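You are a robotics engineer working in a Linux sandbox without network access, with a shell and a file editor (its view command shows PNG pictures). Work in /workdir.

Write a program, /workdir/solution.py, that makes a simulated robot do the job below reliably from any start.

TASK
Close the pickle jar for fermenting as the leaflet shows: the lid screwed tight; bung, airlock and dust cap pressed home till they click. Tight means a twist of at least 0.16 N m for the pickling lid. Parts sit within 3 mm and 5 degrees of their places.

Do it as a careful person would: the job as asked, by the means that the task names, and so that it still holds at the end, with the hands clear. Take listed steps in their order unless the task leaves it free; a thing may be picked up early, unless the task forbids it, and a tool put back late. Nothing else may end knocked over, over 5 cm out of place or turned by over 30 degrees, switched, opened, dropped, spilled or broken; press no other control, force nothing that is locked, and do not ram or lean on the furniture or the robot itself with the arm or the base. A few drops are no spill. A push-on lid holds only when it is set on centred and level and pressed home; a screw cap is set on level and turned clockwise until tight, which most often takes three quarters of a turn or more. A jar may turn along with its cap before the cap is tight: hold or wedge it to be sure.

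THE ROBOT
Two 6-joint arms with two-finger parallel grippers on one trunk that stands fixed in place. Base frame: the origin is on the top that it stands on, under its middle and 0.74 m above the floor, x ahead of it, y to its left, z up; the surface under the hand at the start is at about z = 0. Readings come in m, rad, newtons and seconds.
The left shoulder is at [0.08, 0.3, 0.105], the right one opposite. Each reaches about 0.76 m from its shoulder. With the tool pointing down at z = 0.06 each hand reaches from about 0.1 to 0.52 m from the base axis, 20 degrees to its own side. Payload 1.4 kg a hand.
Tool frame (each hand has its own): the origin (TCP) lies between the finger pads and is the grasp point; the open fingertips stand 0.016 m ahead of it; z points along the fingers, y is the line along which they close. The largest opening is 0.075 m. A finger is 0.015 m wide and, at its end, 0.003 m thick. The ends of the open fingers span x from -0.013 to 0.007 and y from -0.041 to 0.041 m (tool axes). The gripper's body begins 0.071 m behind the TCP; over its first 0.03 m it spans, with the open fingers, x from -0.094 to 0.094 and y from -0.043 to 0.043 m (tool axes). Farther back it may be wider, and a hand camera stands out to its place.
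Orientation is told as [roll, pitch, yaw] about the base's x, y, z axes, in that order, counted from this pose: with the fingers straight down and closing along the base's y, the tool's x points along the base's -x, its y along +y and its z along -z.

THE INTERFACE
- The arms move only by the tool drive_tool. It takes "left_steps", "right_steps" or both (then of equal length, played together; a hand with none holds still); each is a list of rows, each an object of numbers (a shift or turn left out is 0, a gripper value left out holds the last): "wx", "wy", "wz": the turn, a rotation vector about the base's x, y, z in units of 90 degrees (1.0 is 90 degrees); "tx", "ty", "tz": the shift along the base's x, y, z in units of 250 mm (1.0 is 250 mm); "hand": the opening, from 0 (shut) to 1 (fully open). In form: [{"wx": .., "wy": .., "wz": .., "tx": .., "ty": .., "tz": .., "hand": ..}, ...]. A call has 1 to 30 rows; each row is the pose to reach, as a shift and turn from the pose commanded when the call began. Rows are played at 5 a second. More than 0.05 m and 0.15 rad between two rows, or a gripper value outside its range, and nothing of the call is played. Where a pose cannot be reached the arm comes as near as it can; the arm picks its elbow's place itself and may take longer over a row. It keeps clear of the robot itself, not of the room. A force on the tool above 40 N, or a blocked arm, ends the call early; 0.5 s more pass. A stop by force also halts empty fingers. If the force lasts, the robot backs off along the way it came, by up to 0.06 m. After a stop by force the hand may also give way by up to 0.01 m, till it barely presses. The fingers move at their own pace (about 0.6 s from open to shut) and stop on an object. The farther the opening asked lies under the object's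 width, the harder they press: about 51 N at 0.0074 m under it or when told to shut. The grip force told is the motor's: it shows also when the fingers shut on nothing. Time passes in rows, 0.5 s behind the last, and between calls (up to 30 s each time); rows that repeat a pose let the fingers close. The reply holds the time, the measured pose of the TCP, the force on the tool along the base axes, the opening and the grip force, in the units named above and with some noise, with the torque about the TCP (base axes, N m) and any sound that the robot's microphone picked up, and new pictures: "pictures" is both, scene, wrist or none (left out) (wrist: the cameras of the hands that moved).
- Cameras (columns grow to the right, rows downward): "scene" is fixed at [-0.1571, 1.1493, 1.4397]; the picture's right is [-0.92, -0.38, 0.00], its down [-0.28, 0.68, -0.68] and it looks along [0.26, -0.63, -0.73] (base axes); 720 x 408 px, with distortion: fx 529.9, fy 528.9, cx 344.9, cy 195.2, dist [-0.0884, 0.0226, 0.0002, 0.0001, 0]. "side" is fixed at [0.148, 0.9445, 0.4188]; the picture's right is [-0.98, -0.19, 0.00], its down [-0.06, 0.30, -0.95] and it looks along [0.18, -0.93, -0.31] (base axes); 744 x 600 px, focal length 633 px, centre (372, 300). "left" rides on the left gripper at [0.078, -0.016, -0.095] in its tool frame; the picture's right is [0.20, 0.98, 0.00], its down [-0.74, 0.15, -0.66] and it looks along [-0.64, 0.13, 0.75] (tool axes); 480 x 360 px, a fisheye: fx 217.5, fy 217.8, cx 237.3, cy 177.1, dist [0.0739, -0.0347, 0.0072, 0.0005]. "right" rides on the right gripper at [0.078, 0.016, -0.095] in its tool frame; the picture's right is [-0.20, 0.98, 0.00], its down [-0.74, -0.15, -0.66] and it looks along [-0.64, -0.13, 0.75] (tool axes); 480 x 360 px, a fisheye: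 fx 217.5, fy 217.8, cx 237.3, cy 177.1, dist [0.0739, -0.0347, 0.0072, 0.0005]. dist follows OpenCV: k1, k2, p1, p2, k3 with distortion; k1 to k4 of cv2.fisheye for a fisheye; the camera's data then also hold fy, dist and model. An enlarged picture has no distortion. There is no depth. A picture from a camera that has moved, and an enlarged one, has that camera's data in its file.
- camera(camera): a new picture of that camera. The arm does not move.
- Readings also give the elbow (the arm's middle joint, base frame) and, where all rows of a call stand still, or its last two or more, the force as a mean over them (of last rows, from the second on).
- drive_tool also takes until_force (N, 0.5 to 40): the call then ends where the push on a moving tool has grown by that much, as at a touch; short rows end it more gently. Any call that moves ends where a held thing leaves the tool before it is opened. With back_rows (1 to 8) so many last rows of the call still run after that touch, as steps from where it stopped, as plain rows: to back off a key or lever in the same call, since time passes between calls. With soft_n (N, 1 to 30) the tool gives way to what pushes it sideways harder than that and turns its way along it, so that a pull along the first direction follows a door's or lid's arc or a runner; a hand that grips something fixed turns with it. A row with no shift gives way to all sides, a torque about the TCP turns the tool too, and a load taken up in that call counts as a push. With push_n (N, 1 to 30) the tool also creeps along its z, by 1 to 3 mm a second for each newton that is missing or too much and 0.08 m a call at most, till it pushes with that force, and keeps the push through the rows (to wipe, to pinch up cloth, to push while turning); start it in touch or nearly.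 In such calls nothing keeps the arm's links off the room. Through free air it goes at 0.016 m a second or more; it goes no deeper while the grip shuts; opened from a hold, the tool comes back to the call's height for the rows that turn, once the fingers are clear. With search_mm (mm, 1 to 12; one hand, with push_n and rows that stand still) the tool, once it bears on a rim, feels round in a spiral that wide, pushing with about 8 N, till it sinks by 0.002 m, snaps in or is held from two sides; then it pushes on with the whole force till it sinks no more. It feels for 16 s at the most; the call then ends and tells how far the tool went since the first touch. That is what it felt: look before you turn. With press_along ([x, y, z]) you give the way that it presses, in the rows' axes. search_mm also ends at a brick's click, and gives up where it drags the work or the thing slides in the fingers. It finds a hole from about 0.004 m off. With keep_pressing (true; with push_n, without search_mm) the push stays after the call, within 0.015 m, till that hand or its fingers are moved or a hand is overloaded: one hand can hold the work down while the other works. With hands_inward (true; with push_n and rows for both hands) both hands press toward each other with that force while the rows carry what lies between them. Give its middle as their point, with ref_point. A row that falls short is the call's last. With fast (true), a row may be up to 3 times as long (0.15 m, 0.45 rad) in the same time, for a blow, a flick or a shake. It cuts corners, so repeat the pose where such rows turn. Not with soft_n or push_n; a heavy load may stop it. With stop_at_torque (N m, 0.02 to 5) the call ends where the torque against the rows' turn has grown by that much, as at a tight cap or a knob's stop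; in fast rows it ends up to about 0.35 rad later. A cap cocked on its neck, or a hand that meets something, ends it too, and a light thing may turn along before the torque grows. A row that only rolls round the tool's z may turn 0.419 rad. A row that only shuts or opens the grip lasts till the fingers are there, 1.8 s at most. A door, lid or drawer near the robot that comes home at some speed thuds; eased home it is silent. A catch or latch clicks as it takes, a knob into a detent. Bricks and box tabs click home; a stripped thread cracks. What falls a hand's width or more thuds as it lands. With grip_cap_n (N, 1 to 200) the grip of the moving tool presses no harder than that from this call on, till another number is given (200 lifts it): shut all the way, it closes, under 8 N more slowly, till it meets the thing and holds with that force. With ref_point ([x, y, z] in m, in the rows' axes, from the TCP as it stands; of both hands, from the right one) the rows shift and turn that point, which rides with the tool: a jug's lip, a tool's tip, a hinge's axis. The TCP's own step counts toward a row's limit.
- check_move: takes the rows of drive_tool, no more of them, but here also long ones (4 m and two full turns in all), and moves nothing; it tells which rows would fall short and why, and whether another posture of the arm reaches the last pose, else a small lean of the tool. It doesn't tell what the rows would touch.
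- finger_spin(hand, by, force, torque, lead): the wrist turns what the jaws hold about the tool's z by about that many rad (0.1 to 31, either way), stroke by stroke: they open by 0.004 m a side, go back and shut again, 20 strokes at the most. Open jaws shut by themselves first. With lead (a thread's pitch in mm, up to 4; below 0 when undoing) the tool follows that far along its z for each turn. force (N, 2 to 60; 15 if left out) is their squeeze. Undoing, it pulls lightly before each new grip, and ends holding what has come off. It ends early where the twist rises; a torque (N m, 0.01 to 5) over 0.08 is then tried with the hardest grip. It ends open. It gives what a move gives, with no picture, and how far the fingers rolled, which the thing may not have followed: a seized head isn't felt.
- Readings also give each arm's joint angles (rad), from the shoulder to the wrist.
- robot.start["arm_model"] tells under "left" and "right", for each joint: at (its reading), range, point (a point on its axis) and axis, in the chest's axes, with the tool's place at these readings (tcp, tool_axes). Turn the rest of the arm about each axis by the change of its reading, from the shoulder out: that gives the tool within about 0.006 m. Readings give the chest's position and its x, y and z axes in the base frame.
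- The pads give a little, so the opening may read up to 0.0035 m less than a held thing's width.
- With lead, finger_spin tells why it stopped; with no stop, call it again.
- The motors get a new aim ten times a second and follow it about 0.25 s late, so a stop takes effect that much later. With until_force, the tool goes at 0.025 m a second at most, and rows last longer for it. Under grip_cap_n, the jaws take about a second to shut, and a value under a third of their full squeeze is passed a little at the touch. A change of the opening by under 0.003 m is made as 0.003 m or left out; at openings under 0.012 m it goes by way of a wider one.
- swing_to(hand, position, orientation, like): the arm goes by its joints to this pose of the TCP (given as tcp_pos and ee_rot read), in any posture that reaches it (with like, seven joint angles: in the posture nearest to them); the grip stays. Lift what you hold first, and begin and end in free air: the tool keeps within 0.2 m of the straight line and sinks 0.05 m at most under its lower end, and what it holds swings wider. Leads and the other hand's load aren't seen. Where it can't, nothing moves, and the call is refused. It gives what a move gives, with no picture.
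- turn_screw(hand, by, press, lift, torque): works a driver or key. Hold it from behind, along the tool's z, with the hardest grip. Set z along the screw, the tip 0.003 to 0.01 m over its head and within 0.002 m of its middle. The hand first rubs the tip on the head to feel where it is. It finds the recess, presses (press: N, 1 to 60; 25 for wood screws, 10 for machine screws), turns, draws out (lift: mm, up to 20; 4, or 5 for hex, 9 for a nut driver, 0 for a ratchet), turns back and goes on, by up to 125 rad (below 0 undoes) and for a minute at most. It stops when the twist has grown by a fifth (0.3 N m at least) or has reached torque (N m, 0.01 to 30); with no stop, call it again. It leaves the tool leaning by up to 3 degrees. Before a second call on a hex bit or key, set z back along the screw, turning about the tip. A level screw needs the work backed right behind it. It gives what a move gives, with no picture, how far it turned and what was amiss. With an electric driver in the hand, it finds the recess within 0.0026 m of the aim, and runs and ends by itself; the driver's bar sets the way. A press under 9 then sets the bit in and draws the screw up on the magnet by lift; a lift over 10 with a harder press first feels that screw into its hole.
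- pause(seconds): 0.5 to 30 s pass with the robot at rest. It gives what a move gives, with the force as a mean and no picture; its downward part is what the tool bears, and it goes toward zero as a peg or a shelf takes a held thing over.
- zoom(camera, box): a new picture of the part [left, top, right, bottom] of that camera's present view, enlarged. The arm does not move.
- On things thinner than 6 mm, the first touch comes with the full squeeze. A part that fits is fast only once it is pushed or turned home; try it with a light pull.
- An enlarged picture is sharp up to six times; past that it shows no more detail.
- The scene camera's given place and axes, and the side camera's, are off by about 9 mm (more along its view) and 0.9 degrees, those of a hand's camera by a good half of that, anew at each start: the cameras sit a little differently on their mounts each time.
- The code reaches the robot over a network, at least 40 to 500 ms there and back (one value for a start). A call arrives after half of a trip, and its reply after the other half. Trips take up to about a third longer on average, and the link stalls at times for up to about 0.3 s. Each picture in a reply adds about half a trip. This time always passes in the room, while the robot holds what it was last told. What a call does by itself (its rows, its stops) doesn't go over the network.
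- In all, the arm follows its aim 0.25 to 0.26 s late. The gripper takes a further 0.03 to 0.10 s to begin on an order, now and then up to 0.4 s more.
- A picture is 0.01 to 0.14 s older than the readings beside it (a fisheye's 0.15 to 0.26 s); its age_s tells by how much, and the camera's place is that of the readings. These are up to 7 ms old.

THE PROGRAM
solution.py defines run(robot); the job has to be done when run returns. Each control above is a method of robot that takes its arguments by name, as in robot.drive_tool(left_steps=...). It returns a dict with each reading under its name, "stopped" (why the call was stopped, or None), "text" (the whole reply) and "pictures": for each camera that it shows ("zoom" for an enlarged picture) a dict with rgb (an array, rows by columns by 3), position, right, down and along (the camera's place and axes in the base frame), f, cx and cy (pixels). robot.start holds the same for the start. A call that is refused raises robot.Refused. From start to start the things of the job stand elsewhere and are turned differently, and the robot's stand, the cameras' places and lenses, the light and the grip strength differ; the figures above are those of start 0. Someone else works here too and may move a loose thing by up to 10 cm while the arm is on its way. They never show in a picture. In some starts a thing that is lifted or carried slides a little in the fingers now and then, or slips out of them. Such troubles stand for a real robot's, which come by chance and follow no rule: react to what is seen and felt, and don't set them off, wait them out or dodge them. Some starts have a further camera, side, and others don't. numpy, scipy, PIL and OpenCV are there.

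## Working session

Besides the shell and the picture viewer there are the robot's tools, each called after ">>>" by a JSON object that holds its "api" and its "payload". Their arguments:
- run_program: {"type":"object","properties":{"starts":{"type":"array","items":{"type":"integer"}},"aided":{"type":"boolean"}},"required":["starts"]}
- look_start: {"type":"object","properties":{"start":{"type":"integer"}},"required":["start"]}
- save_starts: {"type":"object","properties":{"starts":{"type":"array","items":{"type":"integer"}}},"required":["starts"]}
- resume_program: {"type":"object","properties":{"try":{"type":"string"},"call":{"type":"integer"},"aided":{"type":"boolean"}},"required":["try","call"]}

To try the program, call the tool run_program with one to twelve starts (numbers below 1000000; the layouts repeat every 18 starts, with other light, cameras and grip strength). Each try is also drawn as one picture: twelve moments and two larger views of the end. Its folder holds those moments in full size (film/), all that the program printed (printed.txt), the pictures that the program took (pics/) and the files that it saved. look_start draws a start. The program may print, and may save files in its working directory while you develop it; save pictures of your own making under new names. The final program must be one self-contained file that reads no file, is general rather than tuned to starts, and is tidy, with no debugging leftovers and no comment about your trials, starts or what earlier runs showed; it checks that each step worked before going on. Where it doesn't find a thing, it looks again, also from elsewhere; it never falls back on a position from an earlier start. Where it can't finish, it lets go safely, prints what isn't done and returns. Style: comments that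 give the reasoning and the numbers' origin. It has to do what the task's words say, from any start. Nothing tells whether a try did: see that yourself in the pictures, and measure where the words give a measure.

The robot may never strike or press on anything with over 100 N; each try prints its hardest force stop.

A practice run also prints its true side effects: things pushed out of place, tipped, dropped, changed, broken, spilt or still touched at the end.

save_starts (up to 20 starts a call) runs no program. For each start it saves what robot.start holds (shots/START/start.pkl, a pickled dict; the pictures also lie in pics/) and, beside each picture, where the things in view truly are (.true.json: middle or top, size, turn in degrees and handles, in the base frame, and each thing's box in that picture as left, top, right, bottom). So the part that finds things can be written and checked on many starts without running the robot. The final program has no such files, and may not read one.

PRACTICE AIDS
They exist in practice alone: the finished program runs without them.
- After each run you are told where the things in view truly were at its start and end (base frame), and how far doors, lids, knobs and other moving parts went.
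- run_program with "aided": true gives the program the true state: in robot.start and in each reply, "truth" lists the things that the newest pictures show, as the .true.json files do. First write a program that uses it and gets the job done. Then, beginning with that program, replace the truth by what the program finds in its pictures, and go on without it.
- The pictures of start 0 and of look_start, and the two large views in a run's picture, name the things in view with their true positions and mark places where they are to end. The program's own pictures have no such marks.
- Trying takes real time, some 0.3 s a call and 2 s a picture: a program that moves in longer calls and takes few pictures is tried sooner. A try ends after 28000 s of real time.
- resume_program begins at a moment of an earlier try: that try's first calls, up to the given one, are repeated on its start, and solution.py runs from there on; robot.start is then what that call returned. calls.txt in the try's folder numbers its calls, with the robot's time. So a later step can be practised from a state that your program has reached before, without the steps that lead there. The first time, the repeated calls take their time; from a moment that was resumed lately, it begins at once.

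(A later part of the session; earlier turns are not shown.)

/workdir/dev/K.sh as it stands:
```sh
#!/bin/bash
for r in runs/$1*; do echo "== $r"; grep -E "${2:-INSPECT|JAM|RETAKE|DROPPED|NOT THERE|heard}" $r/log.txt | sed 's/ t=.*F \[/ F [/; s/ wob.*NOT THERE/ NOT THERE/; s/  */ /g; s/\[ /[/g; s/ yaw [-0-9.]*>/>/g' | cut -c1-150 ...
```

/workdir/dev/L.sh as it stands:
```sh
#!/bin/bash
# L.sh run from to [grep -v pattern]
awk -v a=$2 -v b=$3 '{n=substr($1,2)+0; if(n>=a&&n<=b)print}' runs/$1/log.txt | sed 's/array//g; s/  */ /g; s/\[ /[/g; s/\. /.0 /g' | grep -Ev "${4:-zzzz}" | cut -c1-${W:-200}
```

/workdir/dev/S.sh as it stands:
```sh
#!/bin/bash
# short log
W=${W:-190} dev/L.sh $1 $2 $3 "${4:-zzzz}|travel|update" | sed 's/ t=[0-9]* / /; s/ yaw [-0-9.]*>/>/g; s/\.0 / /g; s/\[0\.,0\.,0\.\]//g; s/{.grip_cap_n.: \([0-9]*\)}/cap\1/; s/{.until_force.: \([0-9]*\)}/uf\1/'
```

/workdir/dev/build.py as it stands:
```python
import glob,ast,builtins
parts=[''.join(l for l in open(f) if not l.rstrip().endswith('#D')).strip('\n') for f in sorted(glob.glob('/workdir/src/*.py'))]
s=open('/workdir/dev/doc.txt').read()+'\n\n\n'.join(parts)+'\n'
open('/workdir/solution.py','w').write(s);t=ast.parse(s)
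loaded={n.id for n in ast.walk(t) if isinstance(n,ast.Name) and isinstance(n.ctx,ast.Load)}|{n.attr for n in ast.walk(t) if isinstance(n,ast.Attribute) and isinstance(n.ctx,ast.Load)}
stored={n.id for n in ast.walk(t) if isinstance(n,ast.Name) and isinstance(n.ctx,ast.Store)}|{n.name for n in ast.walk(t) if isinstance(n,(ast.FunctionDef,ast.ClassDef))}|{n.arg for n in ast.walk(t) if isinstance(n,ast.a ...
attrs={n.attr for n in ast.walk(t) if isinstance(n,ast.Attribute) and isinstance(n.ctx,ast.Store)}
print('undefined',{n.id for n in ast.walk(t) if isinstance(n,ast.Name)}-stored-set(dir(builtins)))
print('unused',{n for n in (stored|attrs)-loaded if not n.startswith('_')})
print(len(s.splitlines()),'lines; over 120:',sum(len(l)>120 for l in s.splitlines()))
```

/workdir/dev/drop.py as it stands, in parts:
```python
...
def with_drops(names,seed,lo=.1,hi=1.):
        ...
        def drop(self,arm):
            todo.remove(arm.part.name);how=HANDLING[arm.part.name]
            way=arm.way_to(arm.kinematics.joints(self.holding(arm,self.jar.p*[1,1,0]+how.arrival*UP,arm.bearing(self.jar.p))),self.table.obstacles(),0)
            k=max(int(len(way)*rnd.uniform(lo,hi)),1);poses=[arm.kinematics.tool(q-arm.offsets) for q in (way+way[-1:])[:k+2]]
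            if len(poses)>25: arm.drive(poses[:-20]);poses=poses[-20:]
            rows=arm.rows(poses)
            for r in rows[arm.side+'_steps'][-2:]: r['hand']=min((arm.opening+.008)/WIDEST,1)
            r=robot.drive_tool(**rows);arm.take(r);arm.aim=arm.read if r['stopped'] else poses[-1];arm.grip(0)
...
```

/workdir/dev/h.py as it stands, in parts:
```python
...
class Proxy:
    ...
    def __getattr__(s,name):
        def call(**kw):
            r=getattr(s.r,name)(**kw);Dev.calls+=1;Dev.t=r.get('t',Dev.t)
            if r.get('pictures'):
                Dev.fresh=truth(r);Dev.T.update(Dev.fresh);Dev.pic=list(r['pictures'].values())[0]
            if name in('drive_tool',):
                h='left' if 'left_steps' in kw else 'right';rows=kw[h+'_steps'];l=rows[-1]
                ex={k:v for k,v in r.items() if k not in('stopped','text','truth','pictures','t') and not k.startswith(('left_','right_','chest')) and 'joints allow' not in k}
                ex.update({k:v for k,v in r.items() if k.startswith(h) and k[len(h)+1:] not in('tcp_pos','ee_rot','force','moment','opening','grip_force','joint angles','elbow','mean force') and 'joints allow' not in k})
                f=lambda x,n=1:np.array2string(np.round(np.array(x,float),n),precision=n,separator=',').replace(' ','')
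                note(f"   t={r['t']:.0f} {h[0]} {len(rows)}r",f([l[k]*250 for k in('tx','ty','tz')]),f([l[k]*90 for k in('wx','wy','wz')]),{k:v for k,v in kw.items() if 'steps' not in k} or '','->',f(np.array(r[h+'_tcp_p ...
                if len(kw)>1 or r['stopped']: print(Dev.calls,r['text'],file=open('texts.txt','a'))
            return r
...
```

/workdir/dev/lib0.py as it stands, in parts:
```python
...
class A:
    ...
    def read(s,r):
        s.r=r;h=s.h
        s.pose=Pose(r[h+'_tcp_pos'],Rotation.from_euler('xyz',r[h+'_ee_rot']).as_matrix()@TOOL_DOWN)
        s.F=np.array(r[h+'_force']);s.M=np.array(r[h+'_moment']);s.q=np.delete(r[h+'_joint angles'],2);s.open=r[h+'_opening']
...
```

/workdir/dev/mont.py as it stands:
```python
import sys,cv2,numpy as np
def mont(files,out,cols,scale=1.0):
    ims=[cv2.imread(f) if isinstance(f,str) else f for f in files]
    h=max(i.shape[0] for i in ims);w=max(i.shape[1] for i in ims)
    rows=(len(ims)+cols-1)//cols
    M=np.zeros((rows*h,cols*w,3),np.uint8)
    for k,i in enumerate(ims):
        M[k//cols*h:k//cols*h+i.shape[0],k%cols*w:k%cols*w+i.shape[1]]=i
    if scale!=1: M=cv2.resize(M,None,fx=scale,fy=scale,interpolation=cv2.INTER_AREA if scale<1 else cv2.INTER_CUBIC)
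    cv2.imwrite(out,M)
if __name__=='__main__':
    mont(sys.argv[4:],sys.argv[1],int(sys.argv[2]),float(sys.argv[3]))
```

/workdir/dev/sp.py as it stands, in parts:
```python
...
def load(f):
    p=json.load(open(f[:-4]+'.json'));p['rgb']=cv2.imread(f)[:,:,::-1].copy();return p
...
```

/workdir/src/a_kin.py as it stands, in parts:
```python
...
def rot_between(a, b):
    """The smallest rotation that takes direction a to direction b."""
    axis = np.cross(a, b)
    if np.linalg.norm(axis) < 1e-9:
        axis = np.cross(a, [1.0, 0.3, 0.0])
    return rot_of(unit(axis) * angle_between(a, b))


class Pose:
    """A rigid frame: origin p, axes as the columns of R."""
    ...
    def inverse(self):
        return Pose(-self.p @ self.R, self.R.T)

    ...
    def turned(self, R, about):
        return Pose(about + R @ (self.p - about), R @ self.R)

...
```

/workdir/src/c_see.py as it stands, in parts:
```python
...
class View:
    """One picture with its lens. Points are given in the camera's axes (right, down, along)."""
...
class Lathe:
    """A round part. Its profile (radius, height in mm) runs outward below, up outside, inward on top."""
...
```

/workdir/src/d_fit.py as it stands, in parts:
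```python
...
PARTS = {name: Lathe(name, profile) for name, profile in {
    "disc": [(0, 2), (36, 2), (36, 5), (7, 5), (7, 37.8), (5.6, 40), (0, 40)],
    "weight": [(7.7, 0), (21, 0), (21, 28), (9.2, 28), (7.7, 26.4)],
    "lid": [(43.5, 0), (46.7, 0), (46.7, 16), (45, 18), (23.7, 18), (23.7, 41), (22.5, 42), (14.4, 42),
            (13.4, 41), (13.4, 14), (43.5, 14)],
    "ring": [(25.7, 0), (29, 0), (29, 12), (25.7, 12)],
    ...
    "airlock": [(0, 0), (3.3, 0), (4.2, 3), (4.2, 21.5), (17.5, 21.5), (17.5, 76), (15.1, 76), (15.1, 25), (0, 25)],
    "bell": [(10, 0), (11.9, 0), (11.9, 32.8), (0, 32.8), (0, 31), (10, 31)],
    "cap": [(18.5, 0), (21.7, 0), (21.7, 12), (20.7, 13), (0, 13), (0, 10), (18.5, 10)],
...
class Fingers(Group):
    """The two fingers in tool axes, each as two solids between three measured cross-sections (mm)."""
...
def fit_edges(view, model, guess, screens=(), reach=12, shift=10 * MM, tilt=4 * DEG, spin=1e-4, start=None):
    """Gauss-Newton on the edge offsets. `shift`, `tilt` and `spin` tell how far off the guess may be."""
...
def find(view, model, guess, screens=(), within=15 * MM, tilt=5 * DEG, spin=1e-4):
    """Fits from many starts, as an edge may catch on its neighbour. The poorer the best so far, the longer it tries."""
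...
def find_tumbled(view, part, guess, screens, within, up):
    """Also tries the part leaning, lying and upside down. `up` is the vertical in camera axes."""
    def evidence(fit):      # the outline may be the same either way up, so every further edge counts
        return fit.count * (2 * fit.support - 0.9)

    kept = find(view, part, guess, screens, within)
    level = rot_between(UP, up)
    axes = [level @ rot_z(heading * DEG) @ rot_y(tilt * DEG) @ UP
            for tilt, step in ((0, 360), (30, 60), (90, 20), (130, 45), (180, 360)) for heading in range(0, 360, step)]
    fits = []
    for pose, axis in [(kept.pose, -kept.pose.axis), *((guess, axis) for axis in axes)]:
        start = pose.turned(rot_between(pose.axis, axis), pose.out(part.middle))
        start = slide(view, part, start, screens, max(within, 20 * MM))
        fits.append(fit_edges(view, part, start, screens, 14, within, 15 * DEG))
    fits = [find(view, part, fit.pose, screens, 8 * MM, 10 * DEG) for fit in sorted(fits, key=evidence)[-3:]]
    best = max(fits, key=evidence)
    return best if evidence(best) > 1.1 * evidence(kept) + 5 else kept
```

```bash
cd /workdir && W=200 dev/S.sh 036_start145 319 326 'lag' | head -20;  W=200 dev/S.sh 036_start145 353 392 'lag|REL' | head -60
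```

```text
[319] allowed? right -63 -28 l short: row 18, 19, 20, 21, 22, 23, 24 
[319] PLAN cap 0.14 right lean -24 twist 77 direct -0.61 via [210 -20 0.] tilt 0 lean -24.0
[320] allowed? right -68 -24 every row is in reach
[321] r 18r [-240.5,-134.,-269.] [-27.1,65.,15.] -> [155.7,-352.9,76.7] F [-1.,-0.6,0.6] M [0.04,-0.01,-0.01] o 67.2 0.1 
[323] measure cap sup 0.99 197 wob 0.77 moved [-0.3 0.2 3.5] axis [0.2 0.3] err [-5.6 2.3 2.2] off [0 0.4 -0.4 1.2 -1.2 -1.2] 
[324] r 12r [-15.6,-9.8,-37.9] [-0.4,0.4,0.2] uf8 -> [145.3,-359.3,57.4] F [0.4,0.6,0.1] M [-0.01,-0.02,0.01] o 67.2 0.1 {'right hand out of reach, approached as far as the arm ca
[325] measure cap sup 0.82 204 wob 0.51 moved [0 -0.4 0.1] axis [0.2 -1.1] err [-5.1 0.4 2.1] off [0 0.4 -0.3 1 -0.7 -0.8] 
[326] r 3r [6.7,2.6,22.3] [0.,0.6,0.5] -> [153.1,-358.1,78.8] F [-0.3,-0.6,-0.3] M [0.01,-0.02,0.01] o 67.2 0 
[326] PLAN cap 0.28 right lean -24 twist -28 direct -0.56 via [210 -20 0.] tilt 0 lean -24.0
[353] allowed? right -94 8 row 16, 17, 18, 19, 20, 21, 22, 23, 24 
[353] PLAN cap 0.07 right lean -28 twist 57 direct -0.56 via [209.9 -19.9 0.3] tilt 0.73 lean -27.27
[354] allowed? right -43 -28 t hand would fall short: row 22, 23, 24 
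[354] PLAN cap 0.07 right lean -28 twist -9 direct -0.56 via [209.9 -19.9 0.3] tilt 0.73 lean -27.27
[355] allowed? right -18 -28 every row is in reach
[356] r 20r [-5.1,-48.7,0.4] [1.3,3.4,-88.9] -> [149.6,-406.6,79.1] F [0.,0.7,0.2] M [0.01,-0.02,-0.04] o 67.2 0.1 
[358] measure cap sup 1 170 wob 1.37 moved [0.4 -0.2 2.3] axis [-0.1 0.1] err [-3.9 -1.2 1.4] off [0 0.5 -0.3 0.7 -0.7 -0.8] 
[359] r 13r [-12.9,18.5,-41.3] [-0.,0.,-0.2] uf8 -> [134.8,-388.6,38.8] F [-0.6,-0.7,-0.3] M [0.,-0.02,0.] o 67.2 0.1 
[360] measure cap sup 1 191 wob 0.54 moved [-0.9 0.1 -0 ] axis [-0.3 0.2] err [-5 -1.1 1.2] off [0 0.6 -0.3 0.7 -0.6 -0.8] 
[361] r 6r [-4.9,7.5,-15.9] [-0.1,-0.2,-0.1] uf8 -> [129.4,-380.8,21.8] F [0.3,0.1,0.] M [0.,0.01,-0.01] o 67.2 0.1 
[362] measure cap sup 0.99 195 wob 0.46 moved [0.1 -0.1 -0.3] axis [-0 2.1] err [-5.1 1.1 1.4] off [0 0.9 -0.3 1 -1 -1 ] 
[363] r 3r [-0.5,2.1,-3.7] [-0.9,-0.2,-0.3] -> [129.4,-377.1,18.5] F [0.2,-1.5,1.7] M [-0.02,0.11,0.04] o 67.2 0.6 
[364] r 2r [-0.1,-0.9,-0.1] [-0.1,-0.2,-0.] -> [129.,-377.4,18.6] F [1.5,-1.9,1.4] M [-0.03,0.02,0.04] o 66.9 0 
[365] r 3r   cap200 -> [129.2,-378.,18.5] F [0.4,-0.2,2.6] M [-0.09,0.04,-0.01] o 42.3 54.7 
[366] r 7r [17.5,-28.6,62.4] [0.,-0.,0.1] -> [147.4,-408.5,79.2] F [0.,0.1,-0.4] M [0.,-0.03,-0.01] o 42.3 55.1 
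[367] held cap sup 0.9 175 wob 0.34 moved [0 -0 -0.5] 0.63 pinch 0.9 9.17 <cap [-250 -183 67] tilt 1>
[368] r 30r [245.8,296.5,244.1] [-45.8,-59.5,146.8] -> [392.5,-108.1,325.6] F [1.8,0.8,1.6] M [-0.04,0.05,0.02] o 42.3 54.5 
[369] r 13r [-183.7,95.2,-262.7] [-48.4,23.2,32.3] -> [209.1,-14.7,63.4] F [0.9,-0.9,0.2] M [0.04,-0.02,0.02] o 42.3 54.7 
[370] held cap sup 0.89 175 wob 0.07 moved [-0 -0 -0.] 0 pinch 0.9 9.15 <cap [-185 198 48] tilt 3>
[371] r 9r [-0.5,0.1,-28.3] [0.,0.1,-0.2] uf8 -> [208.8,-15.6,34.1] F [-0.3,0.2,0.4] M [0.01,-0.02,0.] o 42.3 55 
[372] r 17r [-0.3,0.8,-23.5] [0.1,0.1,-0.1] uf4 -> [209.1,-15.6,23.6] F [-0.2,-1.5,0.2] M [-0.01,-0.03,0.01] o 42.3 54.7 stopped in row 11 (right hand): the force on the tool chan
[372] SET DOWN [211 -21 1.1] [0.2 -0.1 57.3]
[373] r 3r   cap200 -> [209.5,-15.7,23.1] F [-0.4,1.4,-0.3] M [-0.02,-0.02,0.04] o 61.3 0.1 
[374] r 7r [-0.7,-0.3,53.2] [0.4,0.2,-0.6] -> [209.,-15.6,74.5] F [0.2,0.8,-0.4] M [0.02,-0.05,0.02] o 61.3 0.1 
[375] measure cap sup 0.66 200 wob 0.56 moved [-3.6 -1.4 -2 ] axis [2.8 -2.6] err [-2.6 -2.8 1.6] off [0 1.2 -0.2 1.7 0.8 -1.4] TUMBLED 4 <cap [-184 196 7] tilt 0> 
[375] PLAN cap 1.4 right lean 36 twist 0 direct 1.4
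[376] r 17r [2.4,-9.1,13.4] [69.3,17.2,-70.1] -> [211.4,-26.3,88.5] F [0.3,1.7,-0.3] M [0.,-0.02,0.02] o 67.2 0 
[378] measure cap sup 0.79 200 wob 0.2 moved [2.4 2.8 -4.8] axis [-0.2 0.5] err [-0.8 1.1 -1.6] off [0 1.1 -0.4 1.6 0.5 -1.1] TUMBLED 1 <cap [-184 196 7] tilt 0> 
[379] r 13r [1.8,3.6,-45.6] [-0.4,-0.2,0.1] uf8 -> [211.9,-21.8,42.6] F [0.1,-0.5,0.6] M [-0.04,0.,0.03] o 67.2 0.2 
[380] measure cap sup 0.79 190 wob 0.09 moved [-1.5 0.5 -0.5] axis [-0 0.2] err [-2.2 2.2 -1.5] off [0 1.1 -0.5 1.6 0.4 -1.1] TUMBLED 0 <cap [-184 196 7] tilt 0> 
[381] r 5r [-0.8,0.5,-15.4] [-0.4,-0.2,0.1] uf8 -> [212.6,-22.2,27.8] F [-0.2,-0.6,0.5] M [-0.01,-0.02,0.02] o 67.2 0 
[382] measure cap sup 0.84 187 wob 0.08 moved [-0.1 -0.1 0.2] axis [0 0.] err [-2.3 2.3 -1.1] off [0 1.1 -0.5 1.6 0.4 -1.1] TUMBLED 0 <cap [-184 196 7] tilt 0> 
[383] r 3r [-0.7,0.4,-3.9] [-0.2,0.1,0.1] -> [211.2,-20.7,23.5] F [-0.2,-1.1,-0.8] M [-0.01,0.02,0.01] o 67.2 0 
[384] r 3r   cap200 -> [211.3,-20.7,23.5] F [0.3,0.7,0.] M [0.,0.01,0.] o 41.2 55.5 
[385] r 7r [-0.2,-6.3,64.] [-0.1,-0.1,-0.] -> [210.5,-27.4,87.1] F [0.9,0.2,-1.] M [0.02,-0.02,-0.05] o 41.2 55.2 
[386] held cap sup 0.93 148 wob 0.05 moved [0.2 0.1 0.2] 0.04 pinch 0.8 9.46 <cap [-187 191 70] tilt 0>
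[387] r 14r [184.6,-190.2,215.2] [0.7,0.,-47.4] -> [397.5,-215.2,302.2] F [-1.1,-0.1,-1.4] M [-0.01,0.01,0.02] o 41.2 54.7 
[388] held cap sup 0.88 148 wob 0.07 moved [-0 0 0.] 0.03 pinch 0.8 9.46 <cap [0 5 289] tilt 2>
[388] jar sup 0.71 416 wob 0.16 moved [0.9 -4.8 -4.4] axis [0.7 1 ] err [-0.9 1.3 -0.6] off [0 1.1 -0.5 1.6 0.4 -1.1]
[389] r 7r [1.,-4.2,-13.6] [-1.2,0.8,-0.1] uf8 -> [396.7,-219.8,289.6] F [-0.9,0.2,-1.3] M [0.,-0.05,0.04] o 41.2 55.4 
[390] held cap sup 0.82 148 wob 0.07 moved [-0 0 0.] 0.04 pinch 0.8 9.48 <cap [-1 1 276] tilt 0>
[390] jar sup 0.68 394 wob 0.12 moved [-0.2 -0.4 0.3] axis [0.1 0.2] err [2.5 0.3 -2.7] off [0 1 -0.6 1.1 -0.1 -0.7]
[391] r 4r [0.6,-0.5,-5.8] [-0.2,0.1,-0.1] uf8 -> [397.,-221.4,283.] F [0.4,-0.5,-1.4] M [0.03,0.,0.02] o 41.2 54.9 
[392] held cap sup 0.82 148 wob 0.07 moved [-0 0 0.] 0.04 pinch 0.7 9.48 <cap [-1 -1 269] tilt 0>
[392] jar sup 0.67 367 wob 0.13 moved [-0.2 0.3 -0 ] axis [0.1 0.1] err [2.5 0.4 -1.9] off [0 0.9 -0.6 1 -0.2 -0.7]
```

```bash
cd /workdir && cat solution.py && grep -n "def take_again\|def has_colour\|self.tight\|def plan" src/*.py && ls runs | tail -3 && python dev/build.py && echo "exec(open('/workdir/dev/h.py').read())" > solution.py
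```

```text
exec(open('/workdir/dev/h.py').read())
src/d_fit.py:207:def has_colour(view, part, pose, screens):
src/i_job.py:18:        self.tight = False      # whether the lid's twist has stopped the hand
src/i_job.py:276:            self.tight = stops == 2
src/i_job.py:277:            if self.tight:
src/i_job.py:344:        if name == "lid" and not self.tight:
src/i_job.py:352:    def take_again(self, arm, name, place):
src/i_job.py:382:    def plan(self, name):
036_start141
036_start145
036_start170
undefined {'failure'}
unused set()
1893 lines; over 120: 20
```

```bash
cd /workdir && cat > solution.py <<'EOF'
exec(open('/workdir/dev/h.py').read());exec(open('/workdir/dev/drop.py').read())
run=with_drops(['airlock','bell','cap','bung'],1)
EOF
```

```text
(no output)
```

>>> {"api": "run_program", "payload": {"starts": [140,109,139,132], "aided": true}}

```text
start 140: the program ran to its end; ended at 1006 s after 487 calls; force stops 0; side effects: none; picture: runs/037_start140/film.png
truly, at the start (base frame, m): pressing disc middle [0.082, 0.082, 0.02], turned -173.0 degrees; stoneware weight middle [0.303, -0.256, 0.014], turned -28.0 degrees; day ring middle [0.368, 0.105, 0.006], turned 139.0 degrees; airlock bell middle [0.293, -0.172, 0.017], turned -159.0 degrees; pickling lid middle [0.502, 0.154, 0.021], turned 179.0 degrees; rubber bung middle [0.286, -0.013, 0.013], turned 88.0 degrees; airlock middle [0.248, -0.083, 0.038], turned 57.0 degrees; dust cap middle [0.431, -0.49, 0.007], turned -75.0 degrees; airlock block middle [0.44, -0.34, 0.014], turned -90.0 degrees; pickle jar middle [0.4, -0.12, 0.086], turned -90.0 degrees; pickling leaflet middle [0.692, 0.18, 0.133], turned -89.0 degrees; canning jar middle [0.75, -0.54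, 0.059], turned -76.0 degrees
truly, at the end (base frame, m): pressing disc middle [0.4, -0.12, 0.14], turned 87.0 degrees; stoneware weight middle [0.4, -0.12, 0.139], turned -11.0 degrees; day ring middle [0.4, -0.12, 0.173], turned 125.0 degrees; airlock bell middle [0.4, -0.12, 0.23], turned -42.0 degrees; pickling lid middle [0.4, -0.12, 0.17], turned -6.0 degrees; rubber bung middle [0.4, -0.12, 0.19], turned -115.0 degrees; airlock middle [0.4, -0.12, 0.221], turned 146.0 degrees; dust cap middle [0.4, -0.12, 0.256], turned -18.0 degrees; airlock block middle [0.44, -0.34, 0.014], turned -90.0 degrees; pickle jar middle [0.4, -0.12, 0.086], turned -92.0 degrees

start 109: the program ran to its end; ended at 1664 s after 640 calls; force stops 0; side effects: none; picture: runs/037_start109/film.png
truly, at the start (base frame, m): pressing disc middle [0.287, 0.231, 0.02], turned -99.0 degrees; stoneware weight middle [0.451, -0.343, 0.014], turned 55.0 degrees; day ring middle [0.217, -0.016, 0.006], turned -100.0 degrees; airlock bell middle [0.139, -0.428, 0.017], turned -114.0 degrees; pickling lid middle [0.409, -0.014, 0.021], turned -177.0 degrees; rubber bung middle [0.545, -0.218, 0.013], turned 61.0 degrees; airlock middle [0.281, -0.252, 0.038], turned 58.0 degrees; dust cap middle [0.131, -0.371, 0.007], turned 177.0 degrees; airlock block middle [0.44, -0.44, 0.014], turned -90.0 degrees; pickle jar middle [0.4, -0.22, 0.086], turned -90.0 degrees; pickling leaflet middle [0.63, 0.053, 0.133], turned -98.0 degrees
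truly, at the end (base frame, m): pressing disc middle [0.399, -0.22, 0.14], turned -155.0 degrees; stoneware weight middle [0.4, -0.219, 0.139], turned 173.0 degrees; day ring middle [0.4, -0.22, 0.173], turned -148.0 degrees; airlock bell middle [0.4, -0.221, 0.23], turned 110.0 degrees; pickling lid middle [0.4, -0.22, 0.17], turned 64.0 degrees; rubber bung middle [0.4, -0.22, 0.19], turned -148.0 degrees; airlock middle [0.4, -0.22, 0.221], turned 179.0 degrees; dust cap middle [0.4, -0.22, 0.256], turned 9.0 degrees; airlock block middle [0.44, -0.44, 0.014], turned -90.0 degrees; pickle jar middle [0.4, -0.22, 0.086], turned -92.0 degrees; pressing plunger middle [0.4, 0.79, 0.05], turned -90.0 degrees

start 139: the program ran to its end; ended at 1213 s after 544 calls; force stops 0; side effects: none; picture: runs/037_start139/film.png
truly, at the start (base frame, m): pressing disc middle [0.232, 0.134, 0.02], turned 67.0 degrees; stoneware weight middle [0.517, -0.087, 0.014], turned 44.0 degrees; day ring middle [0.264, 0.295, 0.006], turned 120.0 degrees; airlock bell middle [0.155, -0.131, 0.017], turned -89.0 degrees; pickling lid middle [0.416, 0.195, 0.021], turned -40.0 degrees; rubber bung middle [0.322, -0.223, 0.013], turned 114.0 degrees; airlock middle [0.556, -0.266, 0.038], turned 59.0 degrees; dust cap middle [0.356, -0.346, 0.007], turned 103.0 degrees; airlock block middle [0.44, -0.29, 0.014], turned -90.0 degrees; pickle jar middle [0.4, -0.07, 0.086], turned -90.0 degrees; pickling leaflet middle [0.682, 0.185, 0.133], turned -91.0 degrees; canning jar middle [0.75, -0.49, 0.059], turned -76.0 degrees; canning jar middle [0.72, -0.6, 0.059], turned -101.0 degrees
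truly, at the end (base frame, m): pressing disc middle [0.4, -0.071, 0.14], turned 33.0 degrees; stoneware weight middle [0.4, -0.07, 0.139], turned 32.0 degrees; day ring middle [0.4, -0.069, 0.173], turned 159.0 degrees; pickling lid middle [0.4, -0.07, 0.17], turned -161.0 degrees; rubber bung middle [0.4, -0.07, 0.19], turned 3.0 degrees; airlock middle [0.4, -0.07, 0.221], turned 169.0 degrees; dust cap middle [0.4, -0.07, 0.256], turned 125.0 degrees; airlock block middle [0.44, -0.29, 0.014], turned -90.0 degrees; pickle jar middle [0.4, -0.07, 0.086], turned -91.0 degrees

start 132: the program ran to its end; ended at 1844 s after 754 calls; force stops 0; side effects: none; picture: runs/037_start132/film.png
truly, at the start (base frame, m): pressing disc middle [0.592, -0.085, 0.02], turned -69.0 degrees; stoneware weight middle [0.47, 0.273, 0.014], turned 162.0 degrees; day ring middle [0.37, 0.033, 0.006], turned 164.0 degrees; airlock bell middle [0.243, -0.392, 0.017], turned 141.0 degrees; pickling lid middle [0.429, 0.152, 0.021], turned -64.0 degrees; rubber bung middle [0.475, -0.263, 0.013], turned -121.0 degrees; airlock middle [0.266, -0.142, 0.038], turned -7.0 degrees; dust cap middle [0.445, -0.45, 0.007], turned 136.0 degrees; airlock block middle [0.44, -0.34, 0.014], turned -90.0 degrees; pickle jar middle [0.4, -0.12, 0.086], turned -90.0 degrees; pickling leaflet middle [0.692, 0.213, 0.133], turned -91.0 degrees; canning jar middle [0.75, -0.54, 0.059], turned -76.0 degrees
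truly, at the end (base frame, m): pressing disc middle [0.399, -0.121, 0.14], turned -106.0 degrees; stoneware weight middle [0.399, -0.12, 0.139], turned 135.0 degrees; day ring middle [0.4, -0.12, 0.173], turned 136.0 degrees; airlock bell middle [0.289, 0.05, 0.012], turned 140.0 degrees; pickling lid middle [0.4, -0.12, 0.17], turned -176.0 degrees; rubber bung middle [0.4, -0.12, 0.19], turned -171.0 degrees; airlock middle [0.4, -0.12, 0.221], turned 161.0 degrees; dust cap middle [0.563, -0.202, 0.007], turned 19.0 degrees; airlock block middle [0.44, -0.34, 0.014], turned -90.0 degrees; pickle jar middle [0.4, -0.12, 0.086], turned -92.0 degrees
Putting the bell back to start afresh: the bell doesn't go in.
Putting the bell back to start afresh: the bell doesn't go in.
Putting the bell back to start afresh: the bell doesn't go in.
Putting the bell back to start afresh: the bell doesn't go in.
Putting the bell back to start afresh: the bell doesn't go in.
bell FAILED the bell slipped out of the fingers
```

```bash
cd /workdir && dev/K.sh 037 'JAM|RETAKE|DROPPED|pop|FAILED|REPLAN|RECOVERED|_done|WIDE' | grep -v "^The jar is"
```

```text
== runs/037_start109
[62] STATE disc_done
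[86] STATE weight_done
[151] STATE lid_done
[173] STATE ring_done
[186] DROPPED bung [71.5 4.5 264.2]
[190] WIDE INSPECT
[192] WIDE INSPECT
[194] WIDE INSPECT
[194] DROPPED bung
[220] DROPPED bung
[306] STATE bung_done
[320] DROPPED airlock [-124.8 28.7 190.2]
[320] DROPPED airlock
[348] RETAKE airlock [0.4 0.1 0.9]
[369] STATE airlock_done
[386] DROPPED bell
[429] DROPPED bell [-68.7 126.3 297.4]
[429] DROPPED bell
[486] STATE bell_done
[579] DROPPED cap [-100.9 198. 181.4]
[579] DROPPED cap
[598] DROPPED cap [-14.8 152.8 270.9]
[598] DROPPED cap
[639] STATE cap_done
== runs/037_start132
[48] STATE disc_done
[101] STATE weight_done
[166] STATE lid_done
[192] STATE ring_done
[206] DROPPED bung [59.9 -126.4 247.1]
[206] DROPPED bung
[272] STATE bung_done
[286] DROPPED airlock [-92.9 58.8 296.1]
[286] DROPPED airlock
[341] STATE airlock_done
[355] DROPPED bell [-3.9 -4.4 340.2]
[358] WIDE INSPECT
[360] WIDE INSPECT
[362] WIDE INSPECT
[362] DROPPED bell
[379] DROPPED bell
[396] DROPPED bell [-116.6 94.4 219.6]
[396] DROPPED bell
[447] JAM [0.6 0.9 243.3]
[454] JAM [1.3 0.6 243.3]
[461] JAM [2.3 1.1 243.4]
[497] JAM [3.2 1.6 243.1]
[504] JAM [1.8 0.5 243.1]
[513] JAM [2.9 0.7 243.1]
[551] JAM [2.5 0.8 244.1]
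[560] JAM [3. 0.8 243.1]
[571] JAM [2.4 0.5 243.1]
[601] DROPPED bell
[626] JAM [1.7 -0.1 243.1]
[635] JAM [2.4 1.5 243.1]
[644] JAM [2.5 1.4 243.3]
[686] JAM [1.7 0.7 243.3]
[695] JAM [0.8 0.7 243.3]
[702] JAM [2.5 0.5 243.4]
[713] FAILED bell the bell slipped out of the fingers
[727] DROPPED cap
[746] RECOVERED cap
[753] STATE cap_done
Putting the bell back to start afresh: the bell doesn't go in.
Putting the bell back to start afresh: the bell doesn't go in.
bell FAILED the bell slipped out of the fingers
== runs/037_start139
[49] STATE disc_done
[77] STATE weight_done
[149] STATE lid_done
[172] STATE ring_done
[186] DROPPED bung [-4. -3.7 244.2]
[189] WIDE INSPECT
[191] WIDE INSPECT
[193] WIDE INSPECT
[193] DROPPED bung
[278] STATE bung_done
[291] DROPPED airlock [111.6 -93.1 204.1]
[291] DROPPED airlock
[358] STATE airlock_done
[372] DROPPED bell [-123.6 -55.7 190.8]
[372] DROPPED bell
[425] STATE bell_done
[438] DROPPED cap [24.8 -227.3 202.1]
[438] DROPPED cap
[543] STATE cap_done
== runs/037_start140
[53] STATE disc_done
[79] STATE weight_done
[167] STATE lid_done
[189] STATE ring_done
[204] DROPPED bung [-39.2 117. 211.4]
[204] DROPPED bung
[266] STATE bung_done
[279] DROPPED airlock [-100.4 58.1 239.5]
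[279] DROPPED airlock
[351] STATE airlock_done
[369] DROPPED bell [-178.8 -28.5 330.3]
[369] DROPPED bell
[423] STATE bell_done
[436] DROPPED cap [74.3 -303.7 160.9]
[436] DROPPED cap
[464] JAM [0.7 1.3 259.2]
[486] STATE cap_done
```

```bash
cd /workdir && for a in "037_start109 214 220" "037_start109 421 429" "037_start109 591 598" "037_start132 372 379" "037_start132 389 396"; do echo "== $a"; W=215 dev/S.sh $a 'lag|REL|STATE|allowed' | sed 's/ wob [0-9.]* / /; s/ off \[[^]]*\]//; s/ M \[[^]]*\]//; s/ axis \[[^]]*\]//' ; done; grep -E "PLAN bell|measure bell" runs/037_start132/log.txt | sed 's/ wob.*off \[[^]]*\]//' | awk -F'[][]' '$2>395 && $2<490' | cut -c1-140
```

```text
== 037_start109 214 220
[214] r 3r [-0.5,-0.1,-5.3] [0.1,-0.2,-0.1] -> [662.2,-227.2,23.8] F [0.5,0.8,0.] o 55.9 0.1 {'head pan, tilt': '[-0.162, 1.031]'}
[215] r 2r [0.3,-0.3,1.1] [0.1,-0.1,-0.1] -> [664.,-227.3,26.5] F [-0.6,0.9,0.5] o 55.9 0.1 {'head pan, tilt': '[-0.162, 1.031]'}
[216] r 2r [-0.8,-0.3,-0.5] [0.,0.2,-0.1] -> [662.1,-227.7,24.6] F [1.5,0.4,0.] o 55.9 0.1 {'head pan, tilt': '[-0.162, 1.031]'}
[217] r 3r   cap16 -> [662.7,-227.6,25.4] F [-0.1,0.1,0.5] o 31.3 11.7 {'head pan, tilt': '[-0.162, 1.031]'}
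[218] r 8r [0.6,2.4,76.9] [-0.1,0.1,0.2] -> [663.6,-225.9,103.8] F [-1.7,-0.6,-0.1] o 31.3 12.4 {'head pan, tilt': '[-0.162, 1.031]'}
[219] held bung sup 0.76 242 moved [-0.5 -0.3 0.8] 0.42 pinch 0.4 16.14 <bung [266 -5 93] tilt 69>
[220] r 30r [-326.2,242.7,67.1] [23.2,28.1,-65.2] -> [347.9,14.8,179.5] F [0.1,2.3,0.5] o 17.7 0.1 stopped in row 30 (right hand): the held thing left the tool; the commanded pose is now th
[220] DROPPED bung
== 037_start109 421 429
[421] measure bell sup 0.7 149 moved [-0.8 0.2 0.3] err [-2.9 2.7 0.9] TUMBLED 2 <bell [-187 186 17] tilt 180> 
[422] r 5r [0.4,2.6,-14.7] [-0.6,0.5,-0.1] uf8 -> [209.7,-32.5,48.5] F [0.6,0.2,1.6] o 47.1 0.1 {'head pan, tilt': '[-0.162, 1.031]'}
[423] measure bell sup 0.68 149 moved [-1.2 0.6 -0.2] err [-2.4 3.8 1.1] TUMBLED 1 <bell [-187 186 17] tilt 180> 
[424] r 3r [-0.6,0.6,-3.9] [-0.2,0.5,-0.1] -> [209.3,-31.8,45.2] F [0.7,0.,1.1] o 47.1 0.1 {'head pan, tilt': '[-0.162, 1.031]'}
[425] r 3r   cap25 -> [209.6,-32.2,44.7] F [0.1,0.,0.1] o 22.3 26.8 {'head pan, tilt': '[-0.162, 1.031]'}
[426] r 6r [-3.1,-4.7,57.1] [0.1,0.,-0.2] -> [205.9,-36.4,100.9] F [-0.4,0.5,0.2] o 22.3 26.8 {'head pan, tilt': '[-0.162, 1.031]'}
[427] held bell sup 0.74 114 moved [1 -0.8 -0.5] 0.34 pinch 1.1 30.29 <bell [-191 182 72] tilt 180>
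[428] r 7r [122.8,-55.7,201.8] [11.1,-10.6,-21.1] -> [329.1,-91.,303.2] F [0.2,-1.1,-1.5] o 30.4 0.1 {'head pan, tilt': '[-0.162, 1.031]', 'heard': 'thud'}
[429] r 3r   cap200 -> [329.8,-91.5,303.3] F [-0.8,-0.1,0.8] o 0 37.4 {'head pan, tilt': '[-0.162, 1.031]'}
[429] DROPPED bell [-68.7 126.3 297.4]
[429] DROPPED bell
== 037_start109 591 598
[591] measure cap sup 0.84 190 moved [-0.3 -0 -0.1] err [-2.5 1.6 -0.9] TUMBLED 0 <cap [-107 211 7] tilt 0> 
[592] r 5r [-0.,-0.,-15.4] [-0.,0.1,-0.1] uf8 -> [288.4,-6.7,28.5] F [0.4,0.7,-0.1] o 67.3 0.1 {'head pan, tilt': '[-0.162, 1.031]'}
[593] measure cap sup 0.88 187 moved [-0.3 -0.2 -0.3] err [-3 1.3 -1 ] TUMBLED 0 <cap [-107 211 7] tilt 0> 
[594] r 3r [-0.2,-0.4,-4.7] [-0.1,0.1,-0.1] -> [288.2,-6.2,23.7] F [-0.5,-0.7,0.7] o 67.3 0.1 {'head pan, tilt': '[-0.162, 1.031]'}
[595] r 3r   cap200 -> [288.4,-6.5,23.4] F [-0.2,0.1,0.2] o 42 54.9 {'head pan, tilt': '[-0.162, 1.031]'}
[596] r 7r [4.6,-3.1,62.9] [-0.1,-0.1,0.1] -> [293.1,-10.3,85.7] F [0.1,0.2,0.6] o 42 54.4 {'head pan, tilt': '[-0.162, 1.031]'}
[597] held cap sup 0.96 153 moved [-0.5 0.1 0.7] 0.06 pinch 0.3 9.66 <cap [-104 209 68] tilt 0>
[598] r 17r [100.2,-207.9,217.1] [0.6,-0.6,-37.8] -> [383.,-65.5,278.1] F [0.5,0.8,0.7] o 0 37.2 stopped in row 8 (right hand): the held thing left the tool; the commanded pose is now the {
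[598] DROPPED cap [-14.8 152.8 270.9]
[598] DROPPED cap
== 037_start132 372 379
[372] measure bell sup 0.83 149 moved [0.1 0.9 1 ] err [5.9 -6.4 12.6] TUMBLED 90 <bell [99 -143 12] tilt 90> 
[373] r 8r [-1.2,-0.4,-24.1] [-0.1,-0.3,0.6] uf8 -> [496.3,-256.1,26.6] F [-0.7,0.3,-0.6] o 47.9 0.1 
[374] measure bell sup 0.78 149 moved [-0.1 0.3 -0.1] err [5.7 -6.1 12.5] TUMBLED 89 <bell [99 -143 12] tilt 90> 
[375] r 3r [-0.4,-0.7,-4.9] [0.,0.1,-0.4] -> [495.8,-256.7,22.] F [0.3,-0.5,0.5] o 47.9 0 
[376] r 3r   cap25 -> [496.1,-256.8,21.8] F [-0.3,-0.1,0.3] o 22.7 25.5 
[377] r 7r [8.4,-4.2,67.8] [0.1,0.3,0.6] -> [506.,-263.2,89.6] F [-1.9,-0.5,-1.1] o 22.7 25.7 
[378] held bell sup 0.81 94 moved [-0.9 0.4 -0.3] 0.34 pinch 0.5 24.73 <bell [109 -147 80] tilt 90>
[379] r 30r [-289.4,249.,-27.3] [-1.4,-0.6,94.8] -> [216.4,-12.3,64.] F [-0.1,-1.7,0.1] o 3.6 0 stopped in row 30 (right hand): the held thing left the tool; the commanded pose is now th {
[379] DROPPED bell
== 037_start132 389 396
[389] measure bell sup 0.75 148 moved [-1 0.9 0.5] err [-6.7 -5.7 -3.3] TUMBLED 1 <bell [-182 89 17] tilt 0> 
[390] r 5r [-2.3,0.,-14.1] [0.8,-0.3,-0.1] uf8 -> [210.6,-34.9,46.8] F [0.3,1.3,0.9] o 47.2 0.1 
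[391] measure bell sup 0.81 149 moved [-0.7 -0.5 0 ] err [-5.8 -4.1 -1.4] TUMBLED 2 <bell [-182 89 17] tilt 0> 
[392] r 3r [0.6,1.2,-3.6] [-0.6,0.5,-0.2] -> [212.2,-32.6,44.4] F [-0.5,-0.9,-0.1] o 47.2 0 
[393] r 3r   cap25 -> [211.6,-33.2,44.] F [0.3,-0.4,0.1] o 22.7 25.1 
[394] r 7r [-0.1,-1.1,62.3] [-0.1,0.1,0.] -> [211.2,-34.3,106.2] F [0.8,0.2,-0.9] o 22.7 24.9 
[395] held bell sup 0.93 113 moved [-0.8 -0.3 -0.2] 1.49 pinch 0.9 29.89 <bell [-182 87 79] tilt 0>
[396] r 14r [184.3,-85.2,244.6] [1.,-1.5,-31.9] -> [282.9,-20.1,227.2] F [-0.9,-1.5,-0.8] o 0 32.6 stopped in row 4 (right hand): the held thing left the tool; the commanded pose is now
[396] DROPPED bell [-116.6 94.4 219.6]
[396] DROPPED bell
[402] measure bell sup 0.89 150 TUMBLED 90 <bell [-132  100   12] tilt 90 yaw 66.0> 
[403] measure bell sup 0.89 150 TUMBLED 90 <bell [-132  100   12] tilt 90 yaw 66.0> 
[403] PLAN bell 0.22 left lean 42 twist 35 direct -1 via [214.8 -16.6   2.9] tilt 14.29 lean -33.71
[407] measure bell sup 0.97 148 TUMBLED 90 <bell [-132  100   12] tilt 90 yaw 66.0> 
[409] measure bell sup 0.93 147 TUMBLED 90 <bell [-132  100   12] tilt 90 yaw 66.0> 
[411] measure bell sup 0.93 144 TUMBLED 90 <bell [-132  100   12] tilt 90 yaw 66.0> 
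[423] measure bell sup 0.99 140 TUMBLED 1 <bell [-190   96   17] tilt 180 yaw 140.0> 
[423] PLAN bell 1.4 right lean 44 twist 0 direct 1.4
[427] measure bell sup 0.95 149 TUMBLED 0 <bell [-190   96   17] tilt 180 yaw 140.0> 
[429] measure bell sup 0.93 149 TUMBLED 1 <bell [-190   96   17] tilt 180 yaw 140.0> 
[431] measure bell sup 0.7 149 TUMBLED 1 <bell [-190   96   17] tilt 180 yaw 140.0> 
[478] measure bell sup 0.92 149 TUMBLED 1  
[478] PLAN bell 1.4 right lean 44 twist 0 direct 1.4
[481] measure bell sup 0.96 149 TUMBLED 0  
[483] measure bell sup 0.89 149 TUMBLED 0  
[485] measure bell sup 0.69 149 TUMBLED 1  
```

```bash
cd /workdir && cat > dev/raw.py <<'EOF'
import sys,pickle,cv2,numpy as np,os
cols,size=int(sys.argv[1]),int(sys.argv[2]);ims=[]
for f in sys.argv[3:]:
    im=cv2.resize(pickle.load(open(f,'rb'))['pic']['rgb'][:,:,::-1],(size,size),interpolation=cv2.INTER_AREA);cv2.putText(im,os.path.basename(f)[:-4],(3,14),0,.45,(0,0,0),1);ims.append(im)
ims+=[ims[0]*0]*(-len(ims)%cols)
cv2.imwrite('/workdir/pics/m.jpg',np.vstack([np.hstack(ims[i:i+cols]) for i in range(0,len(ims),cols)]),[1,92])
EOF
python dev/raw.py 5 250 runs/037_start132/o/{372,389,403,407,411,423,427,429}_bell.pkl runs/037_start109/o/421_bell.pkl $(ls runs/037_start132/o/41*_bell_held.pkl | head -1)
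```

```text
(no output)
```

View /workdir/pics/m.jpg

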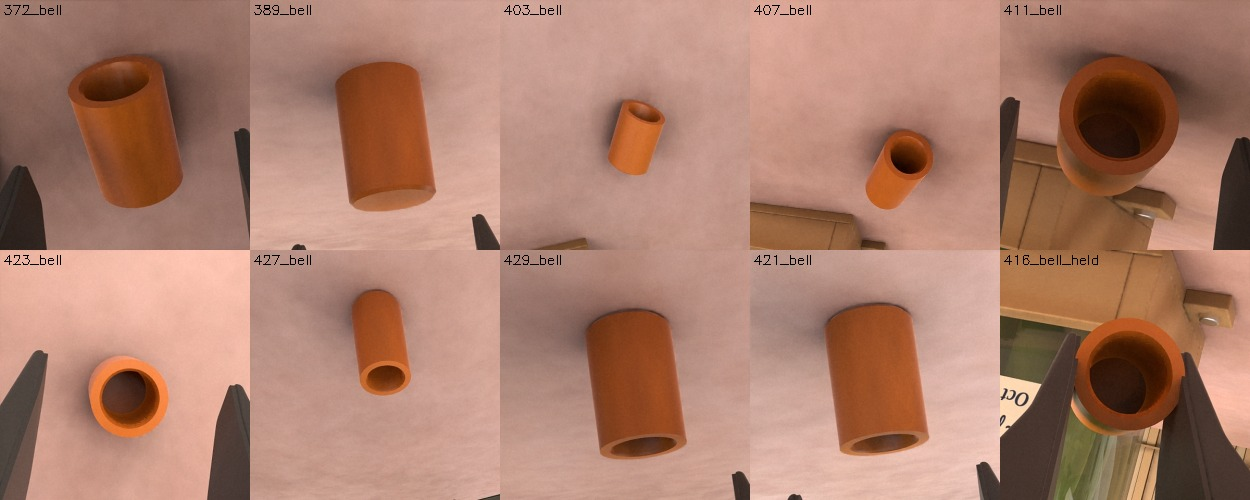

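```bash
cd /workdir && cat > /tmp/c.py <<'EOF'
exec(open('/workdir/dev/h.py').read())
def load(f):
    d=pickle.load(open(f,'rb'));v=View(d['pic'],d['table']);m=Pose(*d['mount']);return d,v,[(Fingers(d['opening']),m.inverse())],Pose(*d['poses'][0][1:])
for n in (407,411,423,427):
    d,v,sc,p=load(f'runs/037_start132/o/{n}_bell.pkl');p=p.turned(rot_between(p.axis,-p.axis),p.out(PARTS['bell'].middle));o=[]
    for r in (8.6,8.8,9,9.2,9.4):
        for h in (29,30,31):
            m=Lathe('bell',[(r,0),(11.9,0),(11.9,32.8),(0,32.8),(0,h),(r,h)]);f=fit_edges(v,m,p,sc,5,3*MM,3*DEG);o.append((round(f.support,2),r,h))
    print(n,sorted(o)[::-1][:5])
seen={}
for f in sorted(glob.glob('runs/037*/o/*.pkl')+glob.glob('runs/029*/o/*.pkl')):
    n=os.path.basename(f)[4:-4]
    if n in PARTS:
        d=pickle.load(open(f,'rb'));t=d['fresh'].get(n)
        if t and t['tilt']>150: seen.setdefault(n,[]).append(f[5:-4].replace('_start','_').replace('/o/',':').replace('_'+n,''))
print(seen)
EOF
python /tmp/c.py
```

```text
407 [(np.float32(0.93), 9.2, 31), (np.float32(0.93), 9.2, 30), (np.float32(0.93), 9.2, 29), (np.float32(0.92), 9, 31), (np.float32(0.92), 9, 30)]
411 [(np.float32(0.84), 9.2, 31), (np.float32(0.84), 9.2, 30), (np.float32(0.84), 9.2, 29), (np.float32(0.79), 8.6, 31), (np.float32(0.72), 8.6, 30)]
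423 [(np.float32(0.88), 9.2, 31), (np.float32(0.88), 9.2, 30), (np.float32(0.87), 9.2, 29), (np.float32(0.85), 8.6, 31), (np.float32(0.75), 9, 31)]
427 [(np.float32(0.94), 9.2, 31), (np.float32(0.94), 9.2, 30), (np.float32(0.94), 9.2, 29), (np.float32(0.92), 9, 31), (np.float32(0.92), 9, 30)]
{'ring': ['029_25:146', '029_25:150', '029_25:153', '029_25:155', '029_25:157', '029_25:168'], 'bell': ['037_109:416', '037_109:419', '037_109:421', '037_109:423', '037_132:423', '037_132:427', '037_132:429', '037_132:431', '037_132:530', '037_132:533', '037_132:535', '037_132:537', '037_132:605', '037_132:606', '037_132:609', '037_132:611', '037_132:613', '037_132:665', '037_132:668', '037_132:670', '037_132:672'], 'cap': ['037_139:444', '037_139:445', '037_139:449', '037_139:451', '037_139:453', '037_139:464', '037_139:468', '037_139:472', '037_139:474', '037_139:476']}
```

```bash
cd /workdir && sed -i 's/"bell": \[(10, 0), (11.9, 0), (11.9, 32.8), (0, 32.8), (0, 31), (10, 31)\]/"bell": [(9.2, 0), (11.9, 0), (11.9, 32.8), (0, 32.8), (0, 30), (9.2, 30)]/' src/d_fit.py && cat > /tmp/c.py <<'EOF'
exec(open('/workdir/dev/h.py').read())
from multiprocessing import Pool
def one(f):
    d=pickle.load(open(f,'rb'));n=os.path.basename(f)[4:-4];t=d['fresh'].get(n)
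    if not t or d['within']<.0101: return
    v=View(d['pic'],d['table']);m=Pose(*d['mount']);sc=[(Fingers(d['opening']),m.inverse())];p=Pose(*d['poses'][0][1:]);P=PARTS[n]
    a=find(v,P,p,sc,4*MM);b=find(v,P,p.turned(rot_between(p.axis,-p.axis),p.out(P.middle)),sc,4*MM)
    ev=lambda f:f.count*(2*f.support-.9)
    if a.support<.55: return
    tilt=(v.told@a.pose).tilt/DEG
    return n,f[5:-4].replace('_start','_').replace('/o/',':')[:11],t['tilt'],round(tilt),round(float(ev(a))),round(float(ev(b)))
fs=[f for f in sorted(glob.glob('runs/037*/o/*.pkl')) if os.path.basename(f)[4:-4] in('bell','cap')]
with Pool(8) as p: R=[r for r in p.map(one,fs) if r]
for n in('bell','cap'):
  for T in (0,90,180):
    print(n,T,' '.join(f'{r[1][4:]}({r[3]}){r[4]}/{r[5]}' for r in R if r[0]==n and abs(r[2]-T)<30))
EOF
python /tmp/c.py
```

```text
bell 0 109:013(3)105/75 109:373(3)154/117 109:377(2)150/91 109:459(12)138/64 109:464(1)153/115 109:467(3)148/126 132:019(0)145/86 132:345(3)151/116 132:383(2)133/75 132:384(2)123/73 132:387(4)156/126 139:015(3)161/101 139:362(1)156/132 139:400(8)140/65 139:403(3)150/108 139:406(3)154/127 140:014(1)137/94 140:358(1)153/123 140:398(1)151/91 140:401(1)146/115
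bell 90 109:390(88)117/100 109:391(88)120/99 109:395(91)160/205 109:399(87)176/119 109:433(137)120/65 109:436(91)116/162 109:437(91)120/177 109:441(89)127/104 109:444(89)150/103 132:366(88)152/205 132:367(88)149/194 132:370(91)130/156 132:402(88)132/169 132:403(88)133/165 132:407(87)153/188 139:378(92)133/154 139:379(92)133/162 139:382(88)156/107 139:385(88)149/106 140:375(82)118/100 140:376(83)112/95 140:379(89)117/95 140:382(89)120/73
bell 180 109:416(2)152/200 109:419(2)154/200 132:423(4)152/184 132:427(3)148/195 132:530(4)156/201 132:533(4)150/192 132:605(3)149/197 132:606(3)144/200 132:609(3)149/192 132:665(4)150/196 132:668(3)145/202
cap 0 109:014(3)129/49 109:550(3)219/12 109:566(1)162/2 109:569(1)159/48 109:585(1)212/49 109:586(1)213/48 109:589(1)147/42 109:604(1)177/39 109:605(1)175/39 109:608(1)153/39 132:010(1)184/54 132:717(2)165/41 132:733(1)172/75 132:734(1)171/72 132:737(2)139/28 132:753(2)137/49 139:008(2)135/26 139:428(3)149/51 139:507(1)155/14 139:510(3)155/42 140:007(2)154/44 140:426(2)150/40 140:442(2)172/47 140:443(2)170/47 140:446(2)150/43
cap 90 139:487(92)103/119 139:491(92)168/32
cap 180 139:444(177)136/100 139:445(177)104/101 139:449(177)85/94 139:464(12)49/27 139:468(177)103/81 139:472(177)142/104
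```

```bash
cd /workdir && sed -i 's/evidence(best) > 1.1 \* evidence(kept) + 5/evidence(best) > 1.06 * evidence(kept) + 5/' src/d_fit.py && echo "exec(open('/workdir/dev/h.py').read())" > solution.py && sed -i "s/and not k.startswith(('left_','right_','chest'))/and not k.startswith(('left_','right_','chest','head'))/" dev/h.py
```

```text
(no output)
```

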